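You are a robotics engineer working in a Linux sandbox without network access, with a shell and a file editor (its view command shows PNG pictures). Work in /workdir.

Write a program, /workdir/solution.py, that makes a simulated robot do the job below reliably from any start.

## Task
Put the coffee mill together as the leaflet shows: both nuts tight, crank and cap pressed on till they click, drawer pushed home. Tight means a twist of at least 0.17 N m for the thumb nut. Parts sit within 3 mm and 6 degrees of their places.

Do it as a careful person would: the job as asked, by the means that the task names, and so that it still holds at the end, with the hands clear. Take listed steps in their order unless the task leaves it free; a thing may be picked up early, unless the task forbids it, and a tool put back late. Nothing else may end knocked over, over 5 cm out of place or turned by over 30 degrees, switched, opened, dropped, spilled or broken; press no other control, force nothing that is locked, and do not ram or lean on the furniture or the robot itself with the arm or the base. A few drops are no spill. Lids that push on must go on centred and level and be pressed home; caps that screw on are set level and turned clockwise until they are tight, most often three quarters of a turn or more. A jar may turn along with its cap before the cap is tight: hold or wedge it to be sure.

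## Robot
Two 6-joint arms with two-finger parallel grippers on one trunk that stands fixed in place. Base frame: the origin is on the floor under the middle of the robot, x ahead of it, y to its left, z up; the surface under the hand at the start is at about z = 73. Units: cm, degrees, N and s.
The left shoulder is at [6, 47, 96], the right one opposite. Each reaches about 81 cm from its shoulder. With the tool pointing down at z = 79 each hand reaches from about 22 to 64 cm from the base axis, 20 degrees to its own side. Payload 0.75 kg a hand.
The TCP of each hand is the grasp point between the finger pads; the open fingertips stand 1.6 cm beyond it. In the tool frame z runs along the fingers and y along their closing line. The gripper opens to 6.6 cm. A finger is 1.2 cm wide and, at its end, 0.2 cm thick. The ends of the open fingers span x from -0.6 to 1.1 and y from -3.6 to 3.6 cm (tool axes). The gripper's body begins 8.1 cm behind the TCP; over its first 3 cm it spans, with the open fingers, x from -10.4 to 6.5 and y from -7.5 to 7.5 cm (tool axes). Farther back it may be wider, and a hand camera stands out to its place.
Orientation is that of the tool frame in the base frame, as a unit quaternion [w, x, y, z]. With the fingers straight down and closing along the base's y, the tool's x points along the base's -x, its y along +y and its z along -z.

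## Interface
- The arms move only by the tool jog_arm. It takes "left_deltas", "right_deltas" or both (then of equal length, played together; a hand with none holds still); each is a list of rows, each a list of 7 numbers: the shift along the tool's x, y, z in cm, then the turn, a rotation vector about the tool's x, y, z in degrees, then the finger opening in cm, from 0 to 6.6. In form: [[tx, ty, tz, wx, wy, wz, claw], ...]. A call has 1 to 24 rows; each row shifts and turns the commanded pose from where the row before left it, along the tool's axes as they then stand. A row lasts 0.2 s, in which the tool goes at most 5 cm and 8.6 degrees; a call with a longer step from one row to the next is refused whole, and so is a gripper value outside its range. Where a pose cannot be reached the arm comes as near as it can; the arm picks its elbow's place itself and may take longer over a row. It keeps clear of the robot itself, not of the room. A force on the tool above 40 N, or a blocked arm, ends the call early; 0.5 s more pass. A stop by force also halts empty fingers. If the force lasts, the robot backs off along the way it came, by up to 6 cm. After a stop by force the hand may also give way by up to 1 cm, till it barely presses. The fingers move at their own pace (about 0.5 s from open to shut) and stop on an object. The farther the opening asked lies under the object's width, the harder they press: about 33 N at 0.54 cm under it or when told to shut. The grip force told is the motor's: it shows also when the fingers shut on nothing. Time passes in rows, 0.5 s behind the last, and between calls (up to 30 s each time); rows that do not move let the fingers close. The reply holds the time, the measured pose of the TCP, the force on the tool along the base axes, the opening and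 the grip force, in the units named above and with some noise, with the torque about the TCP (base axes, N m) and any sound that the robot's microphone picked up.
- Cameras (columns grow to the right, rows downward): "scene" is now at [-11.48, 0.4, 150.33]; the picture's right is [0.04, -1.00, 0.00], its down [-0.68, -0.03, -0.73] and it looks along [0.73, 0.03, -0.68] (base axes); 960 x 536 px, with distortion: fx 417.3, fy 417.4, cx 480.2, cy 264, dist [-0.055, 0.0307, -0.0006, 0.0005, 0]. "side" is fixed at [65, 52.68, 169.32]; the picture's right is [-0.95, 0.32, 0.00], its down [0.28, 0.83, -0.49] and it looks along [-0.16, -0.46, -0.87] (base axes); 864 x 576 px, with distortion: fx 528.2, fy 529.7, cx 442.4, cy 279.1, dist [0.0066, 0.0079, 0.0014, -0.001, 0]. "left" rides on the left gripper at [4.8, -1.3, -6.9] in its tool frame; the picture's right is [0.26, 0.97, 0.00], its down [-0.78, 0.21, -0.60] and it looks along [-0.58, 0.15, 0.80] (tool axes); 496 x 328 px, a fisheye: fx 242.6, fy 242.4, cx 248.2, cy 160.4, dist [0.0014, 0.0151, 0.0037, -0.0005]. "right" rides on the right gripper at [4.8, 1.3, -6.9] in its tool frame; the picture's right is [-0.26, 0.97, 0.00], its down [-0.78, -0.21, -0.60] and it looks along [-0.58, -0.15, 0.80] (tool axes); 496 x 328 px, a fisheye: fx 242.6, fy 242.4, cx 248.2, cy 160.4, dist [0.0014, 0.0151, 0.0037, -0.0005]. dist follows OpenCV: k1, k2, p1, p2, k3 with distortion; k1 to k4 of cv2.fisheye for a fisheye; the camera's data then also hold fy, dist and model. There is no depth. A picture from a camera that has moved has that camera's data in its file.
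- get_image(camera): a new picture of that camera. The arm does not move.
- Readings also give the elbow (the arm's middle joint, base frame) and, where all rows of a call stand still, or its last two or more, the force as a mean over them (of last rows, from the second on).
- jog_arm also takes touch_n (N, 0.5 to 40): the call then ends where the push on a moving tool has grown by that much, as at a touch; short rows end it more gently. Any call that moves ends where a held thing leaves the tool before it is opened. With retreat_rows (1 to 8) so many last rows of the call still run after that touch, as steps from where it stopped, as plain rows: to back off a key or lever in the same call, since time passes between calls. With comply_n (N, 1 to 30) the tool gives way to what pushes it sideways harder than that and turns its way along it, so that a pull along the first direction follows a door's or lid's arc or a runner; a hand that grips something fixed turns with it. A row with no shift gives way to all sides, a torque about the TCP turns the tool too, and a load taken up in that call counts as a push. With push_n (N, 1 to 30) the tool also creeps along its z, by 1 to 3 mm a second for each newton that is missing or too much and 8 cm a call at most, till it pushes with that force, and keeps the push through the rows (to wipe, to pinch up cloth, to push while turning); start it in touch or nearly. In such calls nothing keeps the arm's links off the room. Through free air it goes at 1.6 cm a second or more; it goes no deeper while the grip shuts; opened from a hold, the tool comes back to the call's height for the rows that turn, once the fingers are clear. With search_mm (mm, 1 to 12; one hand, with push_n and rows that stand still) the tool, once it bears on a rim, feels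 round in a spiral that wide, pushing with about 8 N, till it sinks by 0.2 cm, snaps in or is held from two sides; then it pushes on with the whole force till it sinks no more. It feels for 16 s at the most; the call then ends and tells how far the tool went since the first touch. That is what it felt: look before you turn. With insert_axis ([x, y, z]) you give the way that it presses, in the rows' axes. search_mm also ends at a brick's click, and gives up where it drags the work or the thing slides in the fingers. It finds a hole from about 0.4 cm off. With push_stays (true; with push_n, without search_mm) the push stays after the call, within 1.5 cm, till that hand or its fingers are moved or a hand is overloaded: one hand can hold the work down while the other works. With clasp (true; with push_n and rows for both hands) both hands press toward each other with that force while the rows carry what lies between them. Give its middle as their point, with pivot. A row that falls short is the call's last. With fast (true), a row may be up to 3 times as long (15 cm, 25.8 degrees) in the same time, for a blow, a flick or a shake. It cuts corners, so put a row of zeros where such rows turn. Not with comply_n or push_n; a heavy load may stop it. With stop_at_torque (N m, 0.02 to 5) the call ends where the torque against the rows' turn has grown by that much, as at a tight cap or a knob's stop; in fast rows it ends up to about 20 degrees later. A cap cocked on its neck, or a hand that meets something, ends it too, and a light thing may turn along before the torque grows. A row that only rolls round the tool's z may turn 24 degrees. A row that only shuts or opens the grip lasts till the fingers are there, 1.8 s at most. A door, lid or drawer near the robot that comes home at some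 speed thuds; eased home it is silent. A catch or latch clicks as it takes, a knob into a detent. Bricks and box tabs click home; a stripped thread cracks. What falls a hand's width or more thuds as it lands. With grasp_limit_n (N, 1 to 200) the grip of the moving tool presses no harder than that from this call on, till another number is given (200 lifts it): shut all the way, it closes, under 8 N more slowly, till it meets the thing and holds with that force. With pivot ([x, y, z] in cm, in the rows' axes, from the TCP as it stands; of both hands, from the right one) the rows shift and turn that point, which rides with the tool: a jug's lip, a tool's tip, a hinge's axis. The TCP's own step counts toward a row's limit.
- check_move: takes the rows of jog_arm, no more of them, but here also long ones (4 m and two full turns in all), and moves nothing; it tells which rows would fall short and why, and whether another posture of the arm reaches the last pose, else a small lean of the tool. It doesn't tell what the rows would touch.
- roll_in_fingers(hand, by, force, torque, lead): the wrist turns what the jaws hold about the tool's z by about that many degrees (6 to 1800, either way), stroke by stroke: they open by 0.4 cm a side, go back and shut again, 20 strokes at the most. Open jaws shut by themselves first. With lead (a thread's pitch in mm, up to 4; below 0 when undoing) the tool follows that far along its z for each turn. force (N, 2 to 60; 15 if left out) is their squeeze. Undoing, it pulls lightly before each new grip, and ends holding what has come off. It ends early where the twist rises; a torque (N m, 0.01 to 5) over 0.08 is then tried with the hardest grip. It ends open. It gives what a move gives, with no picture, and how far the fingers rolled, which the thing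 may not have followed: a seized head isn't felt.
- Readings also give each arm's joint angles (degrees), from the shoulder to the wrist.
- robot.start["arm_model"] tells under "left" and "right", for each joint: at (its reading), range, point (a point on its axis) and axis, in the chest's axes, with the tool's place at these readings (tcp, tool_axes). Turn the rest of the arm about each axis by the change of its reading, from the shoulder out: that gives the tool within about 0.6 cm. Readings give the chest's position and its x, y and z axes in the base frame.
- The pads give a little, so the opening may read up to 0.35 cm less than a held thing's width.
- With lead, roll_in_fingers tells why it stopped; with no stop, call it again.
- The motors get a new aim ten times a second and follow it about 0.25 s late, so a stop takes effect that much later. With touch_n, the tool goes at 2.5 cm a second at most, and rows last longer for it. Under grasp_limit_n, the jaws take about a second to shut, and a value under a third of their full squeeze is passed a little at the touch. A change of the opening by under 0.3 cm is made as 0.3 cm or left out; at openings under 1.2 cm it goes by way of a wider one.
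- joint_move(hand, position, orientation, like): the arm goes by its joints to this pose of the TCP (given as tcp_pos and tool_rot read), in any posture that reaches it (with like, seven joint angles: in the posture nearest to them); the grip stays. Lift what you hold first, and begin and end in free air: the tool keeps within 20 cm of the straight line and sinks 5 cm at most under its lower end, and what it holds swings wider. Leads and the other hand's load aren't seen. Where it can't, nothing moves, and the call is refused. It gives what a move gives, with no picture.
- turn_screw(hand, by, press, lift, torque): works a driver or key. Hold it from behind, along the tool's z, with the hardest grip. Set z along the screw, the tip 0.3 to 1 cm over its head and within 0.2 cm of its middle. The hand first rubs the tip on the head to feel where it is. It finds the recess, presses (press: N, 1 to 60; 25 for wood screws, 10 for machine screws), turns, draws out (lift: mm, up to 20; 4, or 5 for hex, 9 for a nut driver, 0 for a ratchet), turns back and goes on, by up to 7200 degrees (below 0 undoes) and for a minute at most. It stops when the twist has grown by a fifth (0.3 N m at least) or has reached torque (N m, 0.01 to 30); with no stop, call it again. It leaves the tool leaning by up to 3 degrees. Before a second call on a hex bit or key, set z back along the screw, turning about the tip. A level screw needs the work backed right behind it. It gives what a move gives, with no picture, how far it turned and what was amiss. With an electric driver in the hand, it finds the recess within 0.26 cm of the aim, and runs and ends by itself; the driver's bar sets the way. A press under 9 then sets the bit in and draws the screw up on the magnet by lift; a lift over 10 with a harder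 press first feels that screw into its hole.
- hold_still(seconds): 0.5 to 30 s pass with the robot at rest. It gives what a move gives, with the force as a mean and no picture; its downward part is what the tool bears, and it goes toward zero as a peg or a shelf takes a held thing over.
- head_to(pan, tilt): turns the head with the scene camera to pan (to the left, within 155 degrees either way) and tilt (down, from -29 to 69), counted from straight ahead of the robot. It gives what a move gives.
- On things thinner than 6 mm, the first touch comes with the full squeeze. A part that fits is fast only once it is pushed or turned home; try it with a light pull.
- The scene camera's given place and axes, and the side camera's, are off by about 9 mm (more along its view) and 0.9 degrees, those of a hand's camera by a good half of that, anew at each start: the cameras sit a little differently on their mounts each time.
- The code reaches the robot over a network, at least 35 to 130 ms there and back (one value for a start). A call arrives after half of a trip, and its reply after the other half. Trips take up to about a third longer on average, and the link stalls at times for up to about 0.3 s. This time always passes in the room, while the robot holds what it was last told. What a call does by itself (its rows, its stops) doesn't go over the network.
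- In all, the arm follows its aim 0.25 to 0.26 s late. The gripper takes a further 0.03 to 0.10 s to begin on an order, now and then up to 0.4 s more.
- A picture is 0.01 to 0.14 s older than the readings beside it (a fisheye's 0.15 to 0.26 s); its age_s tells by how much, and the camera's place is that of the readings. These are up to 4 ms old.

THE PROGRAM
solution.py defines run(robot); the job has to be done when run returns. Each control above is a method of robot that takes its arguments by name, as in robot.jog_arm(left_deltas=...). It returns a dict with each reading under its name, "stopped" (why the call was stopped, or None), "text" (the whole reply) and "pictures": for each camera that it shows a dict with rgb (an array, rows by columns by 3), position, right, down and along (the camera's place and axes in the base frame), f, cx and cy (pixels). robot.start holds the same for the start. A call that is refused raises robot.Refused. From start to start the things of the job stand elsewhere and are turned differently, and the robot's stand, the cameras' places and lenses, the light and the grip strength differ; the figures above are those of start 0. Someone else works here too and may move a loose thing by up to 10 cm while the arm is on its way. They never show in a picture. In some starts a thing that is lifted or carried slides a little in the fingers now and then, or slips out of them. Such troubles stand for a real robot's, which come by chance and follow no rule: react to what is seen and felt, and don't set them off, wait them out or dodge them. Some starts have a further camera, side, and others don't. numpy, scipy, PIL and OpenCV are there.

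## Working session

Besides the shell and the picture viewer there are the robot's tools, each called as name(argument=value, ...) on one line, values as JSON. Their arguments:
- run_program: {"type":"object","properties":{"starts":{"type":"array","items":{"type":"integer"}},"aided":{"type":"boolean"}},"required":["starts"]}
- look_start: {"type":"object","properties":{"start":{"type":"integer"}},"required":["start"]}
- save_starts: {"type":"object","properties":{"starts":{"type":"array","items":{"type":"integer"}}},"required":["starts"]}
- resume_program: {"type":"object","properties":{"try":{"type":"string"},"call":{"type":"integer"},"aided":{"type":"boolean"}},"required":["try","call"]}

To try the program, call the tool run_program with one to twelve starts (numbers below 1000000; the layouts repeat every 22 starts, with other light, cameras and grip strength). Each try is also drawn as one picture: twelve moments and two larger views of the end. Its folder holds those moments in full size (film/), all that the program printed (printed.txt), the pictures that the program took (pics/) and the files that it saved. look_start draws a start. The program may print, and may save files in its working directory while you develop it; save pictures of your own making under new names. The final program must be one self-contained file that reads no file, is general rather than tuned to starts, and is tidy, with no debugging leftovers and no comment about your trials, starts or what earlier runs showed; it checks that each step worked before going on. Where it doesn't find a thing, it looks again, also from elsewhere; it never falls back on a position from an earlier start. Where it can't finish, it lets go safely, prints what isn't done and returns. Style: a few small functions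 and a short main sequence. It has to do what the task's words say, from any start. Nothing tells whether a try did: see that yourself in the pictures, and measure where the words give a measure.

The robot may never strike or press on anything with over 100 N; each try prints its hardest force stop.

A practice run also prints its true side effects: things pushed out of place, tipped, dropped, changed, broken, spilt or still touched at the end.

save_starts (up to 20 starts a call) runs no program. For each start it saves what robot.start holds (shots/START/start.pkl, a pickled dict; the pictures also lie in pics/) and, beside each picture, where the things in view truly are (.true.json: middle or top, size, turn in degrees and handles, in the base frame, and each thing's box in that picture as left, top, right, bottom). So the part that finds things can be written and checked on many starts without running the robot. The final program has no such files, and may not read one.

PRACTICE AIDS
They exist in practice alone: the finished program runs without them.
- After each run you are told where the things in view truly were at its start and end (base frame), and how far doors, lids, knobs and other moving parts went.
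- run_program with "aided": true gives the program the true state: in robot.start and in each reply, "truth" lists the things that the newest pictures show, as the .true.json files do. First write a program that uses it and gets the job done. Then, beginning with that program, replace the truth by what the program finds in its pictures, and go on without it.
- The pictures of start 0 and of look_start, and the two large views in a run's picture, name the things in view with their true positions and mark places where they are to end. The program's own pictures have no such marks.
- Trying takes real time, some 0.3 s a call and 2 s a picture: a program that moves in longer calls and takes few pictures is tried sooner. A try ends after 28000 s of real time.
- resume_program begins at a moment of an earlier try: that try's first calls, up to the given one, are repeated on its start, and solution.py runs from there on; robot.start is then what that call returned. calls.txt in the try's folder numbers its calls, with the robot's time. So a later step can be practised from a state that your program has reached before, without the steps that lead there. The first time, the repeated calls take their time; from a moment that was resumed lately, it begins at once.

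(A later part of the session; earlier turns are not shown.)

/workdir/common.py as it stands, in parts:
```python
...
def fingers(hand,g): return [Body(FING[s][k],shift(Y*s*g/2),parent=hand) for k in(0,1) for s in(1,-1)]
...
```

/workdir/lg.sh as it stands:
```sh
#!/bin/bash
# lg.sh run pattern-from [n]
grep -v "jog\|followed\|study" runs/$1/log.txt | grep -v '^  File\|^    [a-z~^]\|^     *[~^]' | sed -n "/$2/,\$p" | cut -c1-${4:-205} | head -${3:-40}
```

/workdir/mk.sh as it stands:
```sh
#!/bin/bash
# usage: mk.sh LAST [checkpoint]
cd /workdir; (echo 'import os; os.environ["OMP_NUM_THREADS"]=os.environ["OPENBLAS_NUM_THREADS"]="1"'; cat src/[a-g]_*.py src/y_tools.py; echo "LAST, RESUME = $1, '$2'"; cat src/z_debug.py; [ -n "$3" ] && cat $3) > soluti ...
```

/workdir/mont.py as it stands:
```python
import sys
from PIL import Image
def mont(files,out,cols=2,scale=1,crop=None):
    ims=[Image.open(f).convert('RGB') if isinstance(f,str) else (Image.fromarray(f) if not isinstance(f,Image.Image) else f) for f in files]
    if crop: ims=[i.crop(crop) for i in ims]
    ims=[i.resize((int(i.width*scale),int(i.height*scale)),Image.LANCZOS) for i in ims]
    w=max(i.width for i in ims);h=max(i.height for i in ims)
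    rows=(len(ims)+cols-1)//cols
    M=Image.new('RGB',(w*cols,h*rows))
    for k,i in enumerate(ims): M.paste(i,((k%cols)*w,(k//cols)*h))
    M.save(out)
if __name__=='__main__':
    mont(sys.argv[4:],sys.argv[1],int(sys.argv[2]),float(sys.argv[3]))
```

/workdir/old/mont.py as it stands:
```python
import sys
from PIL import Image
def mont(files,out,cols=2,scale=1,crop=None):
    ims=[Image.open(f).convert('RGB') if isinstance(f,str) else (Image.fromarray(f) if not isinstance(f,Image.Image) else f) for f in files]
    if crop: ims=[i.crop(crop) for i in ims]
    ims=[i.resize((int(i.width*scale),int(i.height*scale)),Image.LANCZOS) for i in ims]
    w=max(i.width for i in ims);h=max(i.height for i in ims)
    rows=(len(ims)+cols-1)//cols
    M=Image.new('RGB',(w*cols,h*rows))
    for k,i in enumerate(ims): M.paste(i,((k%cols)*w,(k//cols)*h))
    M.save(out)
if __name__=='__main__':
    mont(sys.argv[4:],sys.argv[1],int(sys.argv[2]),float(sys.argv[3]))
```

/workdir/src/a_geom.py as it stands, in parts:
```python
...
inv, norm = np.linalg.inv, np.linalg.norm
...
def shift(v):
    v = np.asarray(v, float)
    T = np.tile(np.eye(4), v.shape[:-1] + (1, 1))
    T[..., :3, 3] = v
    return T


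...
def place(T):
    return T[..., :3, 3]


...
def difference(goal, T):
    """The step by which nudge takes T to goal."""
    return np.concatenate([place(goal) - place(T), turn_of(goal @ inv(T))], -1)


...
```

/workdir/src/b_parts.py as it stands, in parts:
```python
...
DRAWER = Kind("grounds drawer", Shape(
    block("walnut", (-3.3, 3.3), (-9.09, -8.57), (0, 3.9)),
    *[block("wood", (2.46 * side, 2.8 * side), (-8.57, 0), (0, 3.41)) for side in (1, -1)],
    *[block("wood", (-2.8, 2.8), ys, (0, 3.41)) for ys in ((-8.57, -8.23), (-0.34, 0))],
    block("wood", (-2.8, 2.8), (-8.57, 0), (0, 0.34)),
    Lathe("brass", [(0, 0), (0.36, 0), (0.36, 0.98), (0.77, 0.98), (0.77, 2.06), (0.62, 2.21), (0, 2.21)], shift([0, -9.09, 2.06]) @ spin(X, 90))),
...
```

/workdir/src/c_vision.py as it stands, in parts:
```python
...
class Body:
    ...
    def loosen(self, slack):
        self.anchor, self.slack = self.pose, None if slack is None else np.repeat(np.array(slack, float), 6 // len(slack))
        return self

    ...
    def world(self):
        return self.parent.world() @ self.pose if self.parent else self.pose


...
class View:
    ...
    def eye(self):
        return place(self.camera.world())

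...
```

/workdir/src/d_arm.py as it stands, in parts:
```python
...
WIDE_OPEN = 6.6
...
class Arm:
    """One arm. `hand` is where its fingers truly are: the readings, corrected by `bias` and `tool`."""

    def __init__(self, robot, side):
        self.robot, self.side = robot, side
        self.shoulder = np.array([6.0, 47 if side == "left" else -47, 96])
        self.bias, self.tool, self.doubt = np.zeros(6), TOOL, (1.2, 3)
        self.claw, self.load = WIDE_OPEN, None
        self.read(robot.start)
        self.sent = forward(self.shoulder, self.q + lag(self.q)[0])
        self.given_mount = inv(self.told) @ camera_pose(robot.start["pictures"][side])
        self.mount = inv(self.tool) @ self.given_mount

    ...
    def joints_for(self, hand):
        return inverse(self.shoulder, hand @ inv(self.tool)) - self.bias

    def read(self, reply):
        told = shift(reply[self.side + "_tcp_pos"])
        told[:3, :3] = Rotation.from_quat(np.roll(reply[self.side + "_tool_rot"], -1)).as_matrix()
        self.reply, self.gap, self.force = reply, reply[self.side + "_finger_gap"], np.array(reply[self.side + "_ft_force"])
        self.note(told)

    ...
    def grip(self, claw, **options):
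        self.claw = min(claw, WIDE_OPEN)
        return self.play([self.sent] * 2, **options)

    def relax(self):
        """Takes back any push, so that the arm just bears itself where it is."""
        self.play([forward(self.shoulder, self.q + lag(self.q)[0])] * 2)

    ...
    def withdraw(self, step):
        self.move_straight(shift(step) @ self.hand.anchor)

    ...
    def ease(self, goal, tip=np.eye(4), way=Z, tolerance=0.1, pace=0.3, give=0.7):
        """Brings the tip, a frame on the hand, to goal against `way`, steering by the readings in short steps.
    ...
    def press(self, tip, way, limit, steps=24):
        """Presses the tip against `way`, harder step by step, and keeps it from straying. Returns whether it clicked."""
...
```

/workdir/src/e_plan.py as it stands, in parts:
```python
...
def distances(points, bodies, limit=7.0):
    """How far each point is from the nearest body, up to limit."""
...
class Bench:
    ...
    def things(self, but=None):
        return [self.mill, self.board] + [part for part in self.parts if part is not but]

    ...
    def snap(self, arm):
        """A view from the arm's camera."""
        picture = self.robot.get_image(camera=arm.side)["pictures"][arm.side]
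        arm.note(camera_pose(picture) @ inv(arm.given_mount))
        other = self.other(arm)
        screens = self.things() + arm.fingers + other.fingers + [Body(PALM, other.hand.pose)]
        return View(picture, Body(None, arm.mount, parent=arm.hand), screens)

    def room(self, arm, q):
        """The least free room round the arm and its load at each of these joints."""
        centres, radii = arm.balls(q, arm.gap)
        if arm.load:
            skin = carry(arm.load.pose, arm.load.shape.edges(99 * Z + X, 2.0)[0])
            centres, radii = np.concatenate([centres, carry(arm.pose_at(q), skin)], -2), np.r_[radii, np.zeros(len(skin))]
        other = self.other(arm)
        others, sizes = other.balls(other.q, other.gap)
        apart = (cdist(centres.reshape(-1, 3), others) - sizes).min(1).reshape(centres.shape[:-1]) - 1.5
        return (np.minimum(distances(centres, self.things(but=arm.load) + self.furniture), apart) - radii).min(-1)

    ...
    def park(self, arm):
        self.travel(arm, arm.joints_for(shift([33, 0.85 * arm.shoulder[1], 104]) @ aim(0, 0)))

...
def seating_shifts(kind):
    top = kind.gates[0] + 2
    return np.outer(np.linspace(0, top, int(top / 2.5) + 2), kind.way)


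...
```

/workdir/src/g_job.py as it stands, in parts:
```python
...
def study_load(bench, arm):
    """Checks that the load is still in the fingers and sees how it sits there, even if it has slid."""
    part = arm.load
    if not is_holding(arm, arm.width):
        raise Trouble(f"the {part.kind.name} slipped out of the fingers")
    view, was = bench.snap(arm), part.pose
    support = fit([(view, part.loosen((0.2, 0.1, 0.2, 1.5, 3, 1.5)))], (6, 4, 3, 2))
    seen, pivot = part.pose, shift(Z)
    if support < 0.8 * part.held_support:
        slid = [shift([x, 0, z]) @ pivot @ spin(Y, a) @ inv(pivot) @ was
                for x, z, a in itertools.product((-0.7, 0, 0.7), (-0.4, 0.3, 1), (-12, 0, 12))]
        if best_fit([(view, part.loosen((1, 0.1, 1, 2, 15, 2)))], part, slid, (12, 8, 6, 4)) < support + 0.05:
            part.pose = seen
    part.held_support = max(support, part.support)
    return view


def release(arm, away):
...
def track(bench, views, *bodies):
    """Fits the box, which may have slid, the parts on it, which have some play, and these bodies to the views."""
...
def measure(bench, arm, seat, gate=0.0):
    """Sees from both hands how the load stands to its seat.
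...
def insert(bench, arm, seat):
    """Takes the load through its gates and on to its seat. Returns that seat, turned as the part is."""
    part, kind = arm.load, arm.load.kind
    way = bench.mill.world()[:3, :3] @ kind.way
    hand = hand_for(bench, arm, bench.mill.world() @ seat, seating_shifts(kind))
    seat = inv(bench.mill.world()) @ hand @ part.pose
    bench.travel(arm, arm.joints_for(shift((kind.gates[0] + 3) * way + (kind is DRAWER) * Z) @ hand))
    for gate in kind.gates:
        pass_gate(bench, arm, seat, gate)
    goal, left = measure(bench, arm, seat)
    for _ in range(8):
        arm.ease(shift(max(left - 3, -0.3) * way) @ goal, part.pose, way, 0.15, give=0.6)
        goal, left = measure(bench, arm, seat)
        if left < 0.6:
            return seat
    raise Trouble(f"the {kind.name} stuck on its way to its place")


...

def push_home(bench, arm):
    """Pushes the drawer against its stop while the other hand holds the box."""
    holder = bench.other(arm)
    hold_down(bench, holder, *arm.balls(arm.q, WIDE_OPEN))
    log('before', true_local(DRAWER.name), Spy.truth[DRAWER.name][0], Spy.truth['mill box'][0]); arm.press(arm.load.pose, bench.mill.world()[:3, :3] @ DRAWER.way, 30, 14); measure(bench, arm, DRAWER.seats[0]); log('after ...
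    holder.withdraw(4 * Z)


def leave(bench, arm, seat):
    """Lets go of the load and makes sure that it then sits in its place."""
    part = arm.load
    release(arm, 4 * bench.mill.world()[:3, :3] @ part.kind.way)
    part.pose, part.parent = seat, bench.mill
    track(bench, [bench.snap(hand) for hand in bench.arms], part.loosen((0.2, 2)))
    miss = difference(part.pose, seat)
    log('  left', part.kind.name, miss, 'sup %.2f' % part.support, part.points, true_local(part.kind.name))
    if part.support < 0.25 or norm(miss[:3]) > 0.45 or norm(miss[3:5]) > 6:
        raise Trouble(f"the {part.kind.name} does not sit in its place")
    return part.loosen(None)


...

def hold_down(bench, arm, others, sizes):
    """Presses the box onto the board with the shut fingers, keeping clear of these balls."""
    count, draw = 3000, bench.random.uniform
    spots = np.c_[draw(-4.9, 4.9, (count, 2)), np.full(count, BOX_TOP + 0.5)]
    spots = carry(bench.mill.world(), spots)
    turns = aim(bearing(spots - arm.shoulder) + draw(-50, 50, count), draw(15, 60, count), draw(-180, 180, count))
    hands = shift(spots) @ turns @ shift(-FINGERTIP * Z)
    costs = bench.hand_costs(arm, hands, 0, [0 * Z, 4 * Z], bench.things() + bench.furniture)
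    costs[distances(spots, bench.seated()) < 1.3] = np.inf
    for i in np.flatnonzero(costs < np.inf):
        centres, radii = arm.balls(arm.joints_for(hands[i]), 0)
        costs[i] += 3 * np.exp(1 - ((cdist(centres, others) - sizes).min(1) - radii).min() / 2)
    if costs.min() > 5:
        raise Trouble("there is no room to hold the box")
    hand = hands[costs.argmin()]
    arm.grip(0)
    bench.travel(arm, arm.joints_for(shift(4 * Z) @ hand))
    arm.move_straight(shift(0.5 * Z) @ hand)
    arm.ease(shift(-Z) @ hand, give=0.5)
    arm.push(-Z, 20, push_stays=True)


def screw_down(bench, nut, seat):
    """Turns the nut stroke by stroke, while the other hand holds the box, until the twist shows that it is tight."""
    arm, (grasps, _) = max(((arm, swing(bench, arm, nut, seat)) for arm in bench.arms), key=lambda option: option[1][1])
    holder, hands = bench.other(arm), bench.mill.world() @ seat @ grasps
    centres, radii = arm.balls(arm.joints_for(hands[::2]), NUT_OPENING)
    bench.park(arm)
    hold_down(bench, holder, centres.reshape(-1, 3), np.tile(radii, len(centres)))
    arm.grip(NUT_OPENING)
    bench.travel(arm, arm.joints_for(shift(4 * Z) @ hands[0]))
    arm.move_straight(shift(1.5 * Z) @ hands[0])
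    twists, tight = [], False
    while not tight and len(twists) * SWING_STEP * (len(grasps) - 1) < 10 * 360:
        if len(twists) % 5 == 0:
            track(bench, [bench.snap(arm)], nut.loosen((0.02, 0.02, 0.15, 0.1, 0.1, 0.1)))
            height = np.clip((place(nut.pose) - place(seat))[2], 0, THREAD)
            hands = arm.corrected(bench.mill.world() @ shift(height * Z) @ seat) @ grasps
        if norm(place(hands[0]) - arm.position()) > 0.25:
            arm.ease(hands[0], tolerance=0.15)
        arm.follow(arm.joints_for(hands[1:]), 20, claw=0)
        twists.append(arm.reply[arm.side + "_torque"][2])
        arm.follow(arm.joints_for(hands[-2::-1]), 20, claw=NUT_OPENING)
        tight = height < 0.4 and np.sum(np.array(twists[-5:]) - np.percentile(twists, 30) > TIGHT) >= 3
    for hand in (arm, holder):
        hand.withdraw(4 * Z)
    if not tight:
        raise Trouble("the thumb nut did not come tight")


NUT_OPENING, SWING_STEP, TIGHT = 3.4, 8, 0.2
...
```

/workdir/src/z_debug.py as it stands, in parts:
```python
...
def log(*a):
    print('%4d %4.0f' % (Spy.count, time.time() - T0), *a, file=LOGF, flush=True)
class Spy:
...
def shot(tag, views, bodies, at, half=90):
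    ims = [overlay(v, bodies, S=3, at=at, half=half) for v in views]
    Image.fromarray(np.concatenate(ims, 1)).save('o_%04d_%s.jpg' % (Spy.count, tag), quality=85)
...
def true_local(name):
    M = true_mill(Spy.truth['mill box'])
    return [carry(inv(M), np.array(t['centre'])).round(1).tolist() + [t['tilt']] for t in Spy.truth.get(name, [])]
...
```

View /tmp/m.jpg

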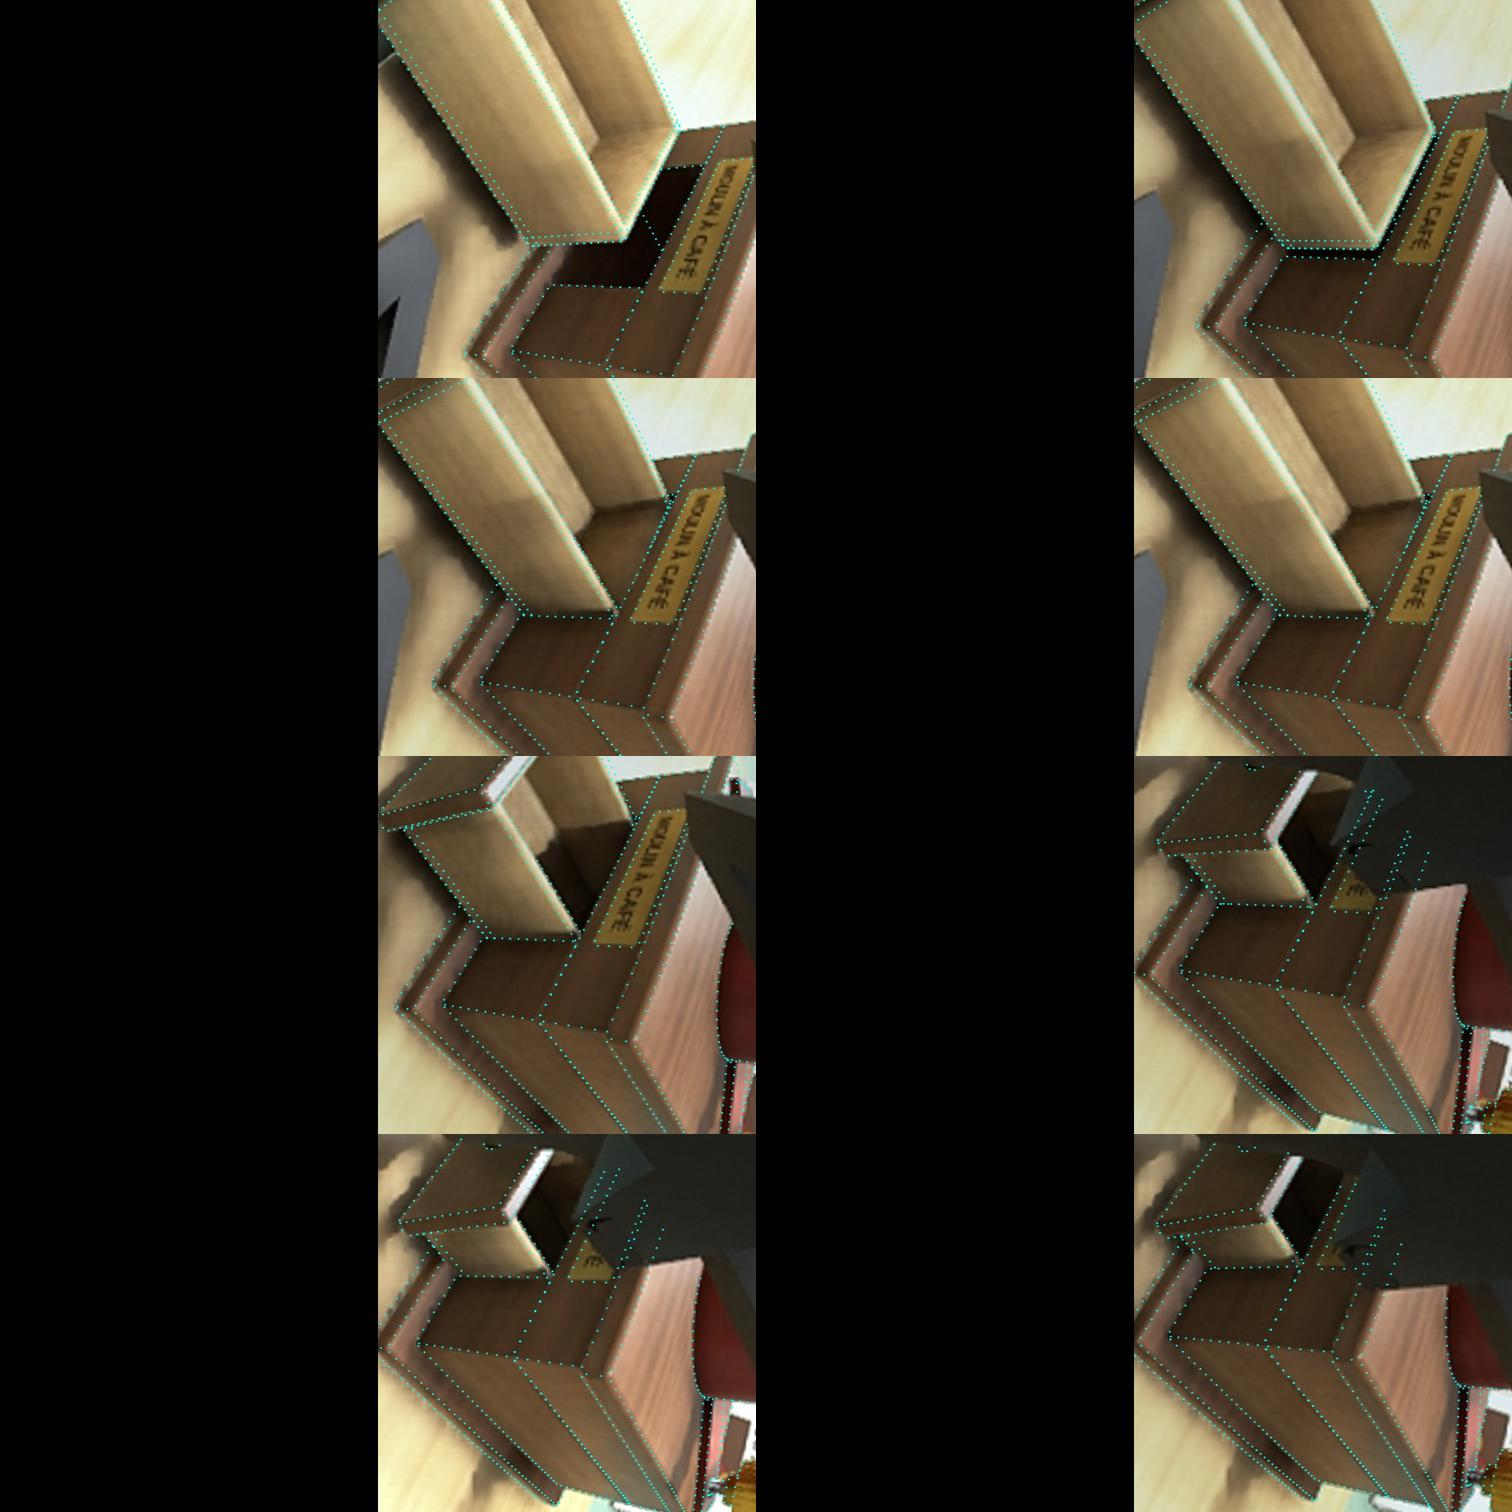

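```bash
cd /workdir; python3 mont.py /tmp/m.jpg 2 1.6 $(ls runs/031_start2/pics/*right.png | sed -n '5p;6p;8p;11p'); grep "jog" runs/031_start2/log.txt | sed -n '/^ 74[4-9]/,$p' | cut -c1-150 | head -40
```

```text
 744   61    jog l 1 claw 0.0  pos [42.53, -0.03, 77.67] F [-5.5, 7.8, 2.6] M [0.14, -0.13, 0.08] gap 1.47 33.9 
 745   61    jog l 1 claw 0.0  pos [42.88, -0.0, 77.72] F [-8.3, 14.6, 1.8] M [-0.11, -0.12, -0.04] gap 1.47 33.1 
 746   62    jog l 1 claw 0.0  pos [43.15, 0.0, 77.75] F [-7.4, 12.3, 2.9] M [0.02, -0.14, -0.01] gap 1.47 33.4 
 747   63    jog l 1 claw 0.0  pos [43.36, 0.0, 77.73] F [-10.1, 14.5, 3.6] M [0.01, -0.14, -0.04] gap 1.47 33.0 
 748   64    jog l 1 claw 0.0  pos [43.72, -0.02, 77.75] F [-10.3, 15.3, 3.1] M [-0.11, -0.19, -0.06] gap 1.47 33.0 
 749   65    jog l 1 claw 0.0  pos [43.91, -0.02, 77.77] F [-10.2, 14.8, 3.6] M [0.01, -0.15, 0.02] gap 1.47 32.6 
 750   67    jog l 1 claw 0.0  pos [44.38, -0.01, 77.74] F [-10.6, 13.7, 3.9] M [-0.06, -0.19, -0.07] gap 1.47 33.0 
 751   68    jog l 1 claw 0.0  pos [44.45, -0.04, 77.72] F [-10.5, 14.3, 4.8] M [0.02, -0.18, 0.04] gap 1.47 33.1 
 752   69    jog l 1 claw 0.0  pos [44.72, -0.04, 77.7] F [-11.8, 15.5, 6.1] M [-0.05, -0.27, -0.01] gap 1.47 32.7 
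 753   70    jog l 1 claw 0.0  pos [44.75, -0.06, 77.68] F [-13.9, 16.9, 5.6] M [-0.02, -0.28, 0.01] gap 1.47 33.2 
 756   73    jog l 1 claw 0.0  pos [44.83, -0.04, 77.66] F [-10.9, 11.1, 5.5] M [0.21, -0.1, 0.21] gap 1.47 33.0 
 757   74    jog l 1 claw 0.0  pos [44.91, -0.04, 77.66] F [-15.5, 19.6, 6.7] M [-0.07, -0.31, 0.08] gap 1.47 32.9 
 758   74    jog l 1 claw 0.0  pos [45.03, -0.06, 77.62] F [-13.2, 12.2, 6.8] M [0.42, -0.13, 0.28] gap 1.47 33.3 
 761   79    jog l 1 claw 0.0  pos [45.16, -0.03, 77.65] F [-18.3, 20.6, 6.3] M [0.08, -0.45, 0.08] gap 1.47 33.0 
 762   80    jog l 1 claw 0.0  pos [45.31, -0.07, 77.65] F [-19.3, 22.4, 4.6] M [-0.07, -0.41, 0.02] gap 1.47 33.4 
 763   81    jog l 1 claw 0.0  pos [45.42, -0.12, 77.67] F [-20.1, 20.6, 4.8] M [0.07, -0.47, 0.14] gap 1.47 32.8 
 764   83    jog l 1 claw 0.0  pos [45.51, -0.15, 77.72] F [-17.4, 16.7, 2.5] M [0.22, -0.41, 0.12] gap 1.47 32.5 
 767   88    jog l 1 claw 0.0  pos [45.73, -0.18, 77.73] F [-11.2, 9.4, 1.0] M [0.16, -0.39, 0.04] gap 1.47 32.6 
 768   89    jog l 1 claw 0.0  pos [45.77, -0.17, 77.75] F [-15.7, 13.7, 0.5] M [0.35, -0.57, 0.1] gap 1.47 33.0 
 769   90    jog l 1 claw 0.0  pos [46.03, -0.31, 77.8] F [-0.5, -8.4, -1.2] M [0.52, -0.29, 0.14] gap 1.5 32.8 
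 770   92    jog l 1 claw 0.0  pos [46.05, -0.31, 77.8] F [0.8, -11.2, -2.0] M [0.5, -0.38, 0.2] gap 1.5 32.8 
 773   95    jog l 1 claw 0.0  pos [46.14, -0.23, 77.77] F [-18.2, 14.6, -4.3] M [0.14, -0.39, 0.08] gap 1.5 33.1 
 774   96    jog l 1 claw 0.0  pos [46.29, -0.27, 77.73] F [4.3, -17.3, 2.0] M [0.25, -0.16, 0.3] gap 1.5 32.2 
 775   97    jog l 1 claw 0.0  pos [46.32, -0.2, 77.77] F [-20.3, 18.1, -0.4] M [-0.1, -0.34, 0.12] gap 1.5 33.2 
 776   98    jog l 1 claw 0.0  pos [46.44, -0.23, 77.76] F [-21.5, 19.9, 0.5] M [0.06, -0.41, 0.15] gap 1.53 32.6 
 779  102    jog l 1 claw 0.0  pos [46.74, -0.01, 77.73] F [-1.3, -7.4, 3.5] M [0.24, -0.05, 0.18] gap 1.5 33.6 
 780  103    jog l 1 claw 0.0  pos [46.86, 0.08, 77.74] F [-18.1, 10.3, 5.3] M [-0.08, -0.22, 0.11] gap 1.5 32.9 
 781  104    jog l 1 claw 0.0  pos [46.91, 0.08, 77.73] F [-22.3, 16.0, 8.4] M [-0.18, -0.31, 0.17] gap 1.5 32.8 
 782  105    jog l 1 claw 0.0  pos [47.23, 0.05, 77.7] F [-7.1, -2.4, 10.5] M [0.21, -0.12, 0.28] gap 1.53 32.7 
 783  106    jog l 1 claw 0.0  pos [47.33, 0.06, 77.62] F [-1.3, -10.9, 11.2] M [0.31, -0.29, 0.22] gap 1.53 32.3 
 784  107    jog l 1 claw 0.0  pos [47.47, 0.19, 77.24] F [-8.6, 0.3, 6.3] M [-0.29, -0.66, -0.18] gap 1.32 33.3 
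 785  108    jog l 1 claw 0.0  pos [47.46, 0.19, 77.24] F [4.7, -16.2, 2.2] M [-0.02, -0.71, -0.12] gap 1.32 32.9 
 786  110    jog l 1 claw 0.0  pos [47.36, 0.48, 77.22] F [9.3, -23.2, -2.2] M [0.33, -0.34, -0.13] gap 1.26 33.4 
 787  111    jog l 1 claw 0.0  pos [47.38, 0.65, 77.32] F [-19.7, 15.1, 2.0] M [-0.17, -0.76, -0.31] gap 1.26 32.8 
 788  112    jog l 1 claw 0.0  pos [47.58, 0.58, 77.17] F [-2.4, -9.0, 5.1] M [0.16, -0.38, -0.13] gap 1.26 32.8 
 789  113    jog l 1 claw 0.0  pos [47.58, 0.57, 77.18] F [-22.1, 18.3, 3.9] M [-0.14, -0.75, -0.26] gap 1.26 33.2 
 790  115    jog l 1 claw 0.0  pos [47.61, 0.53, 77.18] F [-22.6, 19.2, 3.5] M [-0.22, -0.73, -0.26] gap 1.26 33.5 
 791  115    jog l 1 claw 0.0  pos [47.66, 0.45, 77.15] F [-3.4, -7.2, 4.8] M [0.16, -0.28, 0.01] gap 1.26 33.3 
 792  116    jog l 1 claw 0.0  pos [47.65, 0.44, 77.16] F [-10.6, 6.5, -0.2] M [0.04, -0.5, -0.11] gap 1.26 32.6 
 793  117    jog l 1 claw 0.0  pos [47.66, 0.42, 77.15] F [4.6, -15.7, 1.9] M [0.14, -0.19, 0.12] gap 1.26 33.0 
```

View /tmp/m.jpg

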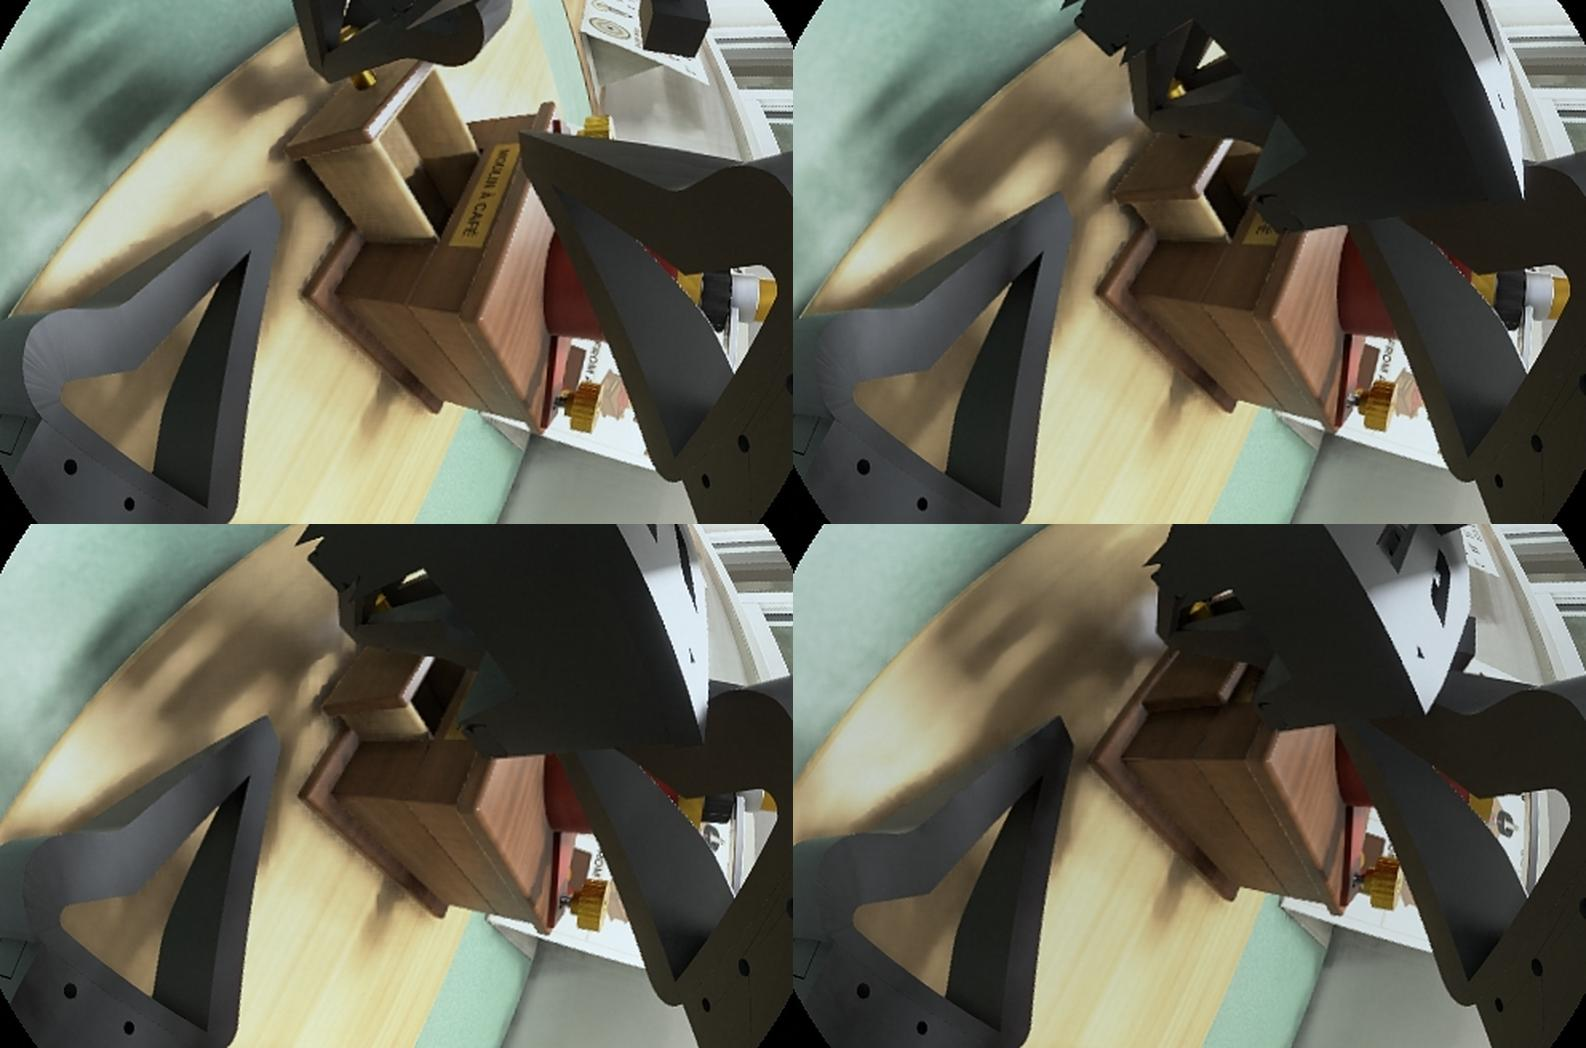

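```bash
cd /workdir; python3 - <<'E'
p='src/d_arm.py';s=open(p).read()
s=s.replace("        self.claw, self.load = WIDE_OPEN, None\n","        self.claw, self.load, self.claim = WIDE_OPEN, None, []\n")
s=s.replace('''"""One arm. `hand` is where its fingers truly are: the readings, corrected by `bias` and `tool`."""''','''"""One arm. `hand` is where its fingers truly are: the readings, corrected by `bias` and `tool`.

    `claim` lists joints that it is about to pass, so that the other arm keeps out of the way.
    """''')
open(p,'w').write(s)
p='src/e_plan.py';s=open(p).read()
s=s.replace('''        other = self.other(arm)
        others, sizes = other.balls(other.q, other.gap)
        apart = (cdist(centres.reshape(-1, 3), others) - sizes).min(1).reshape(centres.shape[:-1]) - 1.5
        return (np.minimum(distances(centres, self.things(but=arm.load) + self.furniture), apart) - radii).min(-1)
''','''        free = np.minimum(distances(centres, self.things(but=arm.load) + self.furniture), self.apart(arm, centres) - 1.5)
        return (free - radii).min(-1)
''')
s=s.replace('''    def room(self, arm, q):''','''    def apart(self, arm, points):
        """How far points are from the other arm, where it is and where it is about to go."""
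        other = self.other(arm)
        balls = [other.balls(q, other.gap + 1) for q in (other.q, *other.claim)]
        return np.min([(cdist(points.reshape(-1, 3), centres) - radii).min(1) for centres, radii in balls], 0).reshape(points.shape[:-1])

    def room(self, arm, q):''')
open(p,'w').write(s)
p='src/g_job.py';s=open(p).read()
s=s.replace('''    seat = inv(bench.mill.world()) @ hand @ part.pose
''','''    seat = inv(bench.mill.world()) @ hand @ part.pose
    arm.claim = arm.joints_for(shift(seating_shifts(kind)) @ hand)
''')
s=s.replace('''    for _ in range(8):
        arm.ease(shift(max(left - 3, -0.3) * way) @ goal, part.pose, way, 0.15, give=0.6)
        goal, left = measure(bench, arm, seat)
        if left < 0.6:
            return seat
''','''    end = 4.5 if kind is DRAWER else 0
    for _ in range(8):
        arm.ease(shift(max(left - 3, end - 0.3) * way) @ goal, part.pose, way, 0.15, give=0.6)
        goal, left = measure(bench, arm, seat)
        if left < end + 0.6:
            return seat
''')
a=s.index('def push_home');b=s.index('def leave')
s=s[:a]+'''def push_home(bench, arm, seat):
    """Opens the fingers a little and pushes the drawer by its front, so that it finds its own level, against its stop."""
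    part, way = arm.load, bench.mill.world()[:3, :3] @ DRAWER.way
    left = measure(bench, arm, seat)[1]
    arm.relax()
    arm.grip(arm.width + 0.8)
    part.pose, part.parent, arm.load = shift(left * DRAWER.way) @ seat, bench.mill, None
    hand = arm.hand.anchor
    for _ in range(8):
        hand = shift(-np.clip(left, 0.3, 2) * way) @ hand
        arm.ease(hand, way=way, tolerance=0.2)
        track(bench, [bench.snap(hand) for hand in bench.arms], part.loosen((1, 0.05, 0.05, 0.3, 0.5, 0.5)))
        left = (place(part.pose) - place(seat)) @ DRAWER.way
        log('  pushed', left, part.support, true_local(DRAWER.name), Spy.truth['mill box'][0]['centre'], difference(bench.mill.pose, np.eye(4))[[0, 1, 5]]); shot('push', bench.views, [bench.mill, part], place(part.world()) + 9 * way)
        if left < 0.15:
            break
    arm.ease(shift(-0.4 * way) @ hand, way=way, tolerance=0.2)
    arm.load = part
    bench.snap(arm); log('before', Spy.truth[DRAWER.name][0], Spy.truth['mill box'][0])
    part.parent, part.pose = arm.hand, inv(arm.hand.pose) @ part.world()
    hold_down(bench, bench.other(arm))
    arm.press(np.eye(4), way, 32, 14); bench.snap(arm); log('after', Spy.truth[DRAWER.name][0], Spy.truth['mill box'][0])
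    bench.other(arm).withdraw(4 * Z)
    arm.withdraw(0.7 * way); arm.grip(0); arm.withdraw(1.5 * way); bench.snap(arm); log('pulled', Spy.truth[DRAWER.name][0], Spy.truth['mill box'][0])


'''+s[b:]
s=s.replace("        push_home(bench, arm)\n","        push_home(bench, arm, seat)\n")
s=s.replace('''def hold_down(bench, arm, others, sizes):
    """Presses the box onto the board with the shut fingers, keeping clear of these balls."""''','''def hold_down(bench, arm):
    """Presses the box onto the board with the shut fingers."""''')
s=s.replace('''        costs[i] += 3 * np.exp(1 - ((cdist(centres, others) - sizes).min(1) - radii).min() / 2)
    if costs.min() > 5:''','''        costs[i] += 3 * np.exp(0.5 - (bench.apart(arm, centres) - radii).min() / 2)
    log('hold cost', costs.min())
    if costs.min() > 9:''')
s=s.replace('''    centres, radii = arm.balls(arm.joints_for(hands[::2]), NUT_OPENING)
    bench.park(arm)
    hold_down(bench, holder, centres.reshape(-1, 3), np.tile(radii, len(centres)))
    arm.grip(NUT_OPENING)
''','''    arm.grip(NUT_OPENING)
    bench.park(arm)
    bench.park(holder)
    arm.claim = arm.joints_for(hands[::2])
    hold_down(bench, holder)
    arm.claim = []
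''')
s=s.replace('''    part = arm.load
    release(arm, 4 * bench''','''    part, arm.claim = arm.load, []
    release(arm, 4 * bench''')
open(p,'w').write(s)
E
./mk.sh 10 /workdir/runs/028_start2/ck_9.pkl
```

```text
1506 solution.py
```

resume_program(try="028_start2", call=678, aided=true)

```text
start 2: the program ran to its end; ended at 1035 s after 134 calls; force stops 0; side effects: mill drawer is still touched; picture: runs/032_start2/film.png
truly, at the start (base frame, cm): burr spindle middle [66.4, 23.8, 79.5], turned 142.0 degrees; burr ring middle [52.8, 24.7, 75.3], turned 73.0 degrees; bean hopper middle [54.5, -14.5, 77.2], turned 0.0 degrees; hopper lid middle [67.0, -23.7, 75.4], turned 80.0 degrees; setting collar middle [42.4, -12.7, 75.1], turned -35.0 degrees; grounds drawer middle [39.8, 4.0, 76.1], turned -26.0 degrees; thumb nut middle [53.2, -27.4, 75.3], turned -16.0 degrees; thumb nut middle [62.3, -29.7, 75.3], turned -167.0 degrees; mill crank middle [55.3, 38.6, 74.6], turned -14.0 degrees; spindle cap middle [49.6, -9.0, 75.4], turned -130.0 degrees; mill box middle [55.5, 0.5, 79.1], turned -90.0 degrees; coffee mill board middle [54.5, 0.5, 73.7], turned -90.0 degrees
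truly, at the end (base frame, cm): bean hopper middle [55.7, 0.3, 84.8], turned -46.0 degrees; hopper lid middle [55.7, 0.2, 87.7], turned 98.0 degrees; setting collar middle [55.7, 0.2, 89.2], turned 2.0 degrees; grounds drawer middle [44.3, -0.1, 77.3], turned -90.0 degrees; thumb nut middle [51.3, 4.8, 83.9], turned -69.0 degrees; thumb nut middle [60.1, -4.1, 83.9], turned -169.0 degrees; mill crank middle [55.9, -3.6, 91.5], turned -87.0 degrees; spindle cap middle [55.7, 0.1, 92.1], turned -70.0 degrees; mill box middle [55.7, 0.4, 79.1], turned -90.0 degrees; coffee mill board middle [54.5, 0.5, 73.7], turned -90.0 degrees
lution.py", line 1177, in pass_gate
    raise Trouble(f"the {part.kind.name} would not go on")
<run_path>.Trouble: the grounds drawer would not go on
```

```bash
cd /workdir; ./lg.sh 032_start2 "CHECKPOINT 9 " 80 230; python3 mont.py /tmp/m.jpg 2 1.6 $(ls runs/032_start2/pics/*right.png | sed -n '1p;2p;3p;6p')
```

```text
 678    0 CHECKPOINT 9 call 678
 684    7   locate grounds drawer sup 0.59 [42.56  9.74 75.15] tilt 15.2@-178 yaw -25.6 err [ 0.11  0.23 -0.15] true tilt 15 [array([ 0.01, -0.03,  0.07, -0.12,  0.05,  0.1 ]), array([-0.01,  0.02, -0.07,  0.08, -0.  , -0.08])]
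 684    7 > pick left grounds drawer tilt 28 az 38 ^ depth 0.90
 693   13   eased True 3 [ 0.05  0.2  -1.23] left [-0.13 -0.06 -0.05  0.13 -0.02 -0.27]
 696   15 > insert 
 699   21 > pass_gate 8.57
 704   29   measure grounds drawer off [-10.12   0.09   0.51  -0.08  -0.36   0.11] sup 0.48 box 0.54 lean [0. 0.] mill [ 0.23 -0.3  -0.39] true [-12.9, -0.1, 3.5, 1] est [-12.81   0.11   3.41]
 709   32   eased True 5 [ 1.2  -0.16 -0.23] left [-0.23  0.14 -0.17  0.36  0.49  0.1 ]
 711   33   measure grounds drawer off [-8.8  -0.33  0.43 -0.6  -0.53 -0.43] sup 0.51 box 0.50 lean [0. 0.] mill [ 0.29 -0.4  -0.25] true [-11.6, -0.5, 3.4, 1] est [-11.5   -0.22   3.3 ]
 719   40   eased False 8 [ 0.73  0.27 -0.54] left [ 0.41  0.12  0.05  0.04 -0.18 -0.12]
 721   42   measure grounds drawer off [-8.42 -0.56  0.03  0.77 -0.21 -0.22] sup 0.46 box 0.52 lean [0. 0.] mill [ 0.24 -0.34 -0.08] true [-11.3, -0.6, 2.9, 1] est [-11.11  -0.47   2.92]
 724   45   measure grounds drawer off [-9.92  0.18  0.23 -0.53  0.5   0.47] sup 0.45 box 0.52 lean [0. 0.] mill [ 0.27 -0.43 -0.29] true [-12.7, -0.2, 3.4, 1] est [-12.58   0.19   3.21]
 732   49   eased True 8 [ 1.   -0.24  0.05] left [-0.15  0.08 -0.1   0.39  0.02 -0.06]
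 734   50   measure grounds drawer off [-8.86 -0.29  0.37 -0.54 -0.4  -0.28] sup 0.50 box 0.49 lean [0. 0.] mill [ 0.28 -0.46 -0.13] true [-11.6, -0.6, 3.4, 1] est [-11.55  -0.17   3.26]
 742   57   eased False 8 [ 0.79  0.34 -0.49] left [ 0.39  0.12  0.15 -0.19 -0.35  0.01]
 744   58   measure grounds drawer off [-8.42 -0.5   0.02  0.76 -0.5  -0.57] sup 0.45 box 0.49 lean [0. 0.] mill [ 0.24 -0.35  0.26] true [-11.3, -0.6, 2.9, 1] est [-11.12  -0.32   2.88]
 747   62   measure grounds drawer off [-9.87  0.09  0.39 -0.43  0.76  0.45] sup 0.49 box 0.51 lean [0. 0.] mill [ 0.27 -0.4  -0.06] true [-12.6, -0.2, 3.5, 1] est [-12.52   0.14   3.38]
 754   65   eased True 7 [ 0.95 -0.16 -0.11] left [-0.07  0.01 -0.07 -0.04  0.22 -0.11]
 756   66   measure grounds drawer off [-9.   -0.18  0.29 -0.1  -0.71  0.09] sup 0.50 box 0.51 lean [0. 0.] mill [ 0.3  -0.43 -0.1 ] true [-11.7, -0.5, 3.3, 1] est [-11.7   -0.11   3.14]
 762   72   eased False 6 [ 0.93 -0.   -0.41] left [ 0.42  0.17  0.12 -0.15 -0.45 -0.02]
 764   74   measure grounds drawer off [-8.42 -0.67  0.04  1.4  -0.41 -0.33] sup 0.46 box 0.49 lean [0. 0.] mill [ 0.27 -0.36  0.05] true [-11.3, -0.8, 2.9, 1] est [-11.12  -0.57   2.9 ]
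 767   78   measure grounds drawer off [-9.85  0.06  0.44 -0.56  0.71 -0.16] sup 0.50 box 0.50 lean [0. 0.] mill [ 0.31 -0.42  0.23] true [-12.6, -0.2, 3.5, 1] est [-12.5    0.23   3.42]
 779   84   eased True 12 [ 0.93 -0.13 -0.16] left [-0.14 -0.05 -0.01 -0.12  0.15 -0.16]
 781   85   measure grounds drawer off [-8.84 -0.13  0.29  0.12 -0.73  0.41] sup 0.49 box 0.51 lean [0. 0.] mill [ 0.31 -0.43  0.  ] true [-11.6, -0.5, 3.3, 1] est [-11.55  -0.09   3.14]
 787   90   eased False 6 [ 0.77  0.29 -0.4 ] left [ 0.44  0.09  0.26 -0.14 -0.39  0.32]
 789   92   measure grounds drawer off [-8.52 -0.08 -0.18  0.34 -0.64 -0.51] sup 0.46 box 0.51 lean [0. 0.] mill [ 0.3  -0.44  0.01] true [-11.3, -0.4, 2.8, 2] est [-11.22   0.03   2.67]
 792   95   measure grounds drawer off [-9.85 -0.21  0.7  -0.83 -1.13 -0.07] sup 0.51 box 0.50 lean [0. 0.] mill [ 0.33 -0.43  0.03] true [-12.6, -0.5, 3.7, 1] est [-12.57  -0.07   3.55]
 801   99   eased True 9 [ 0.93  0.14 -0.42] left [-0.18 -0.03 -0.15  0.18  0.1  -0.2 ]
 803  101   measure grounds drawer off [-8.65 -0.42  0.6   0.4  -0.44 -0.04] sup 0.49 box 0.50 lean [0. 0.] mill [ 0.28 -0.34 -0.01] true [-11.6, -0.5, 3.5, 0] est [-11.34  -0.32   3.49]
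 810  107   eased False 7 [ 0.58  0.14 -0.71] left [ 0.31  0.07  0.18  0.02 -0.34 -0.22]
 812  108   measure grounds drawer off [-8.59 -0.21 -0.23  0.41  0.66  0.17] sup 0.45 box 0.48 lean [0. 0.] mill [ 0.3  -0.4   0.26] true [-11.4, -0.5, 2.8, 2] est [-11.25  -0.13   2.74]
 812  108 Traceback (most recent call last):
<run_path>.Trouble: the grounds drawer would not go on
```

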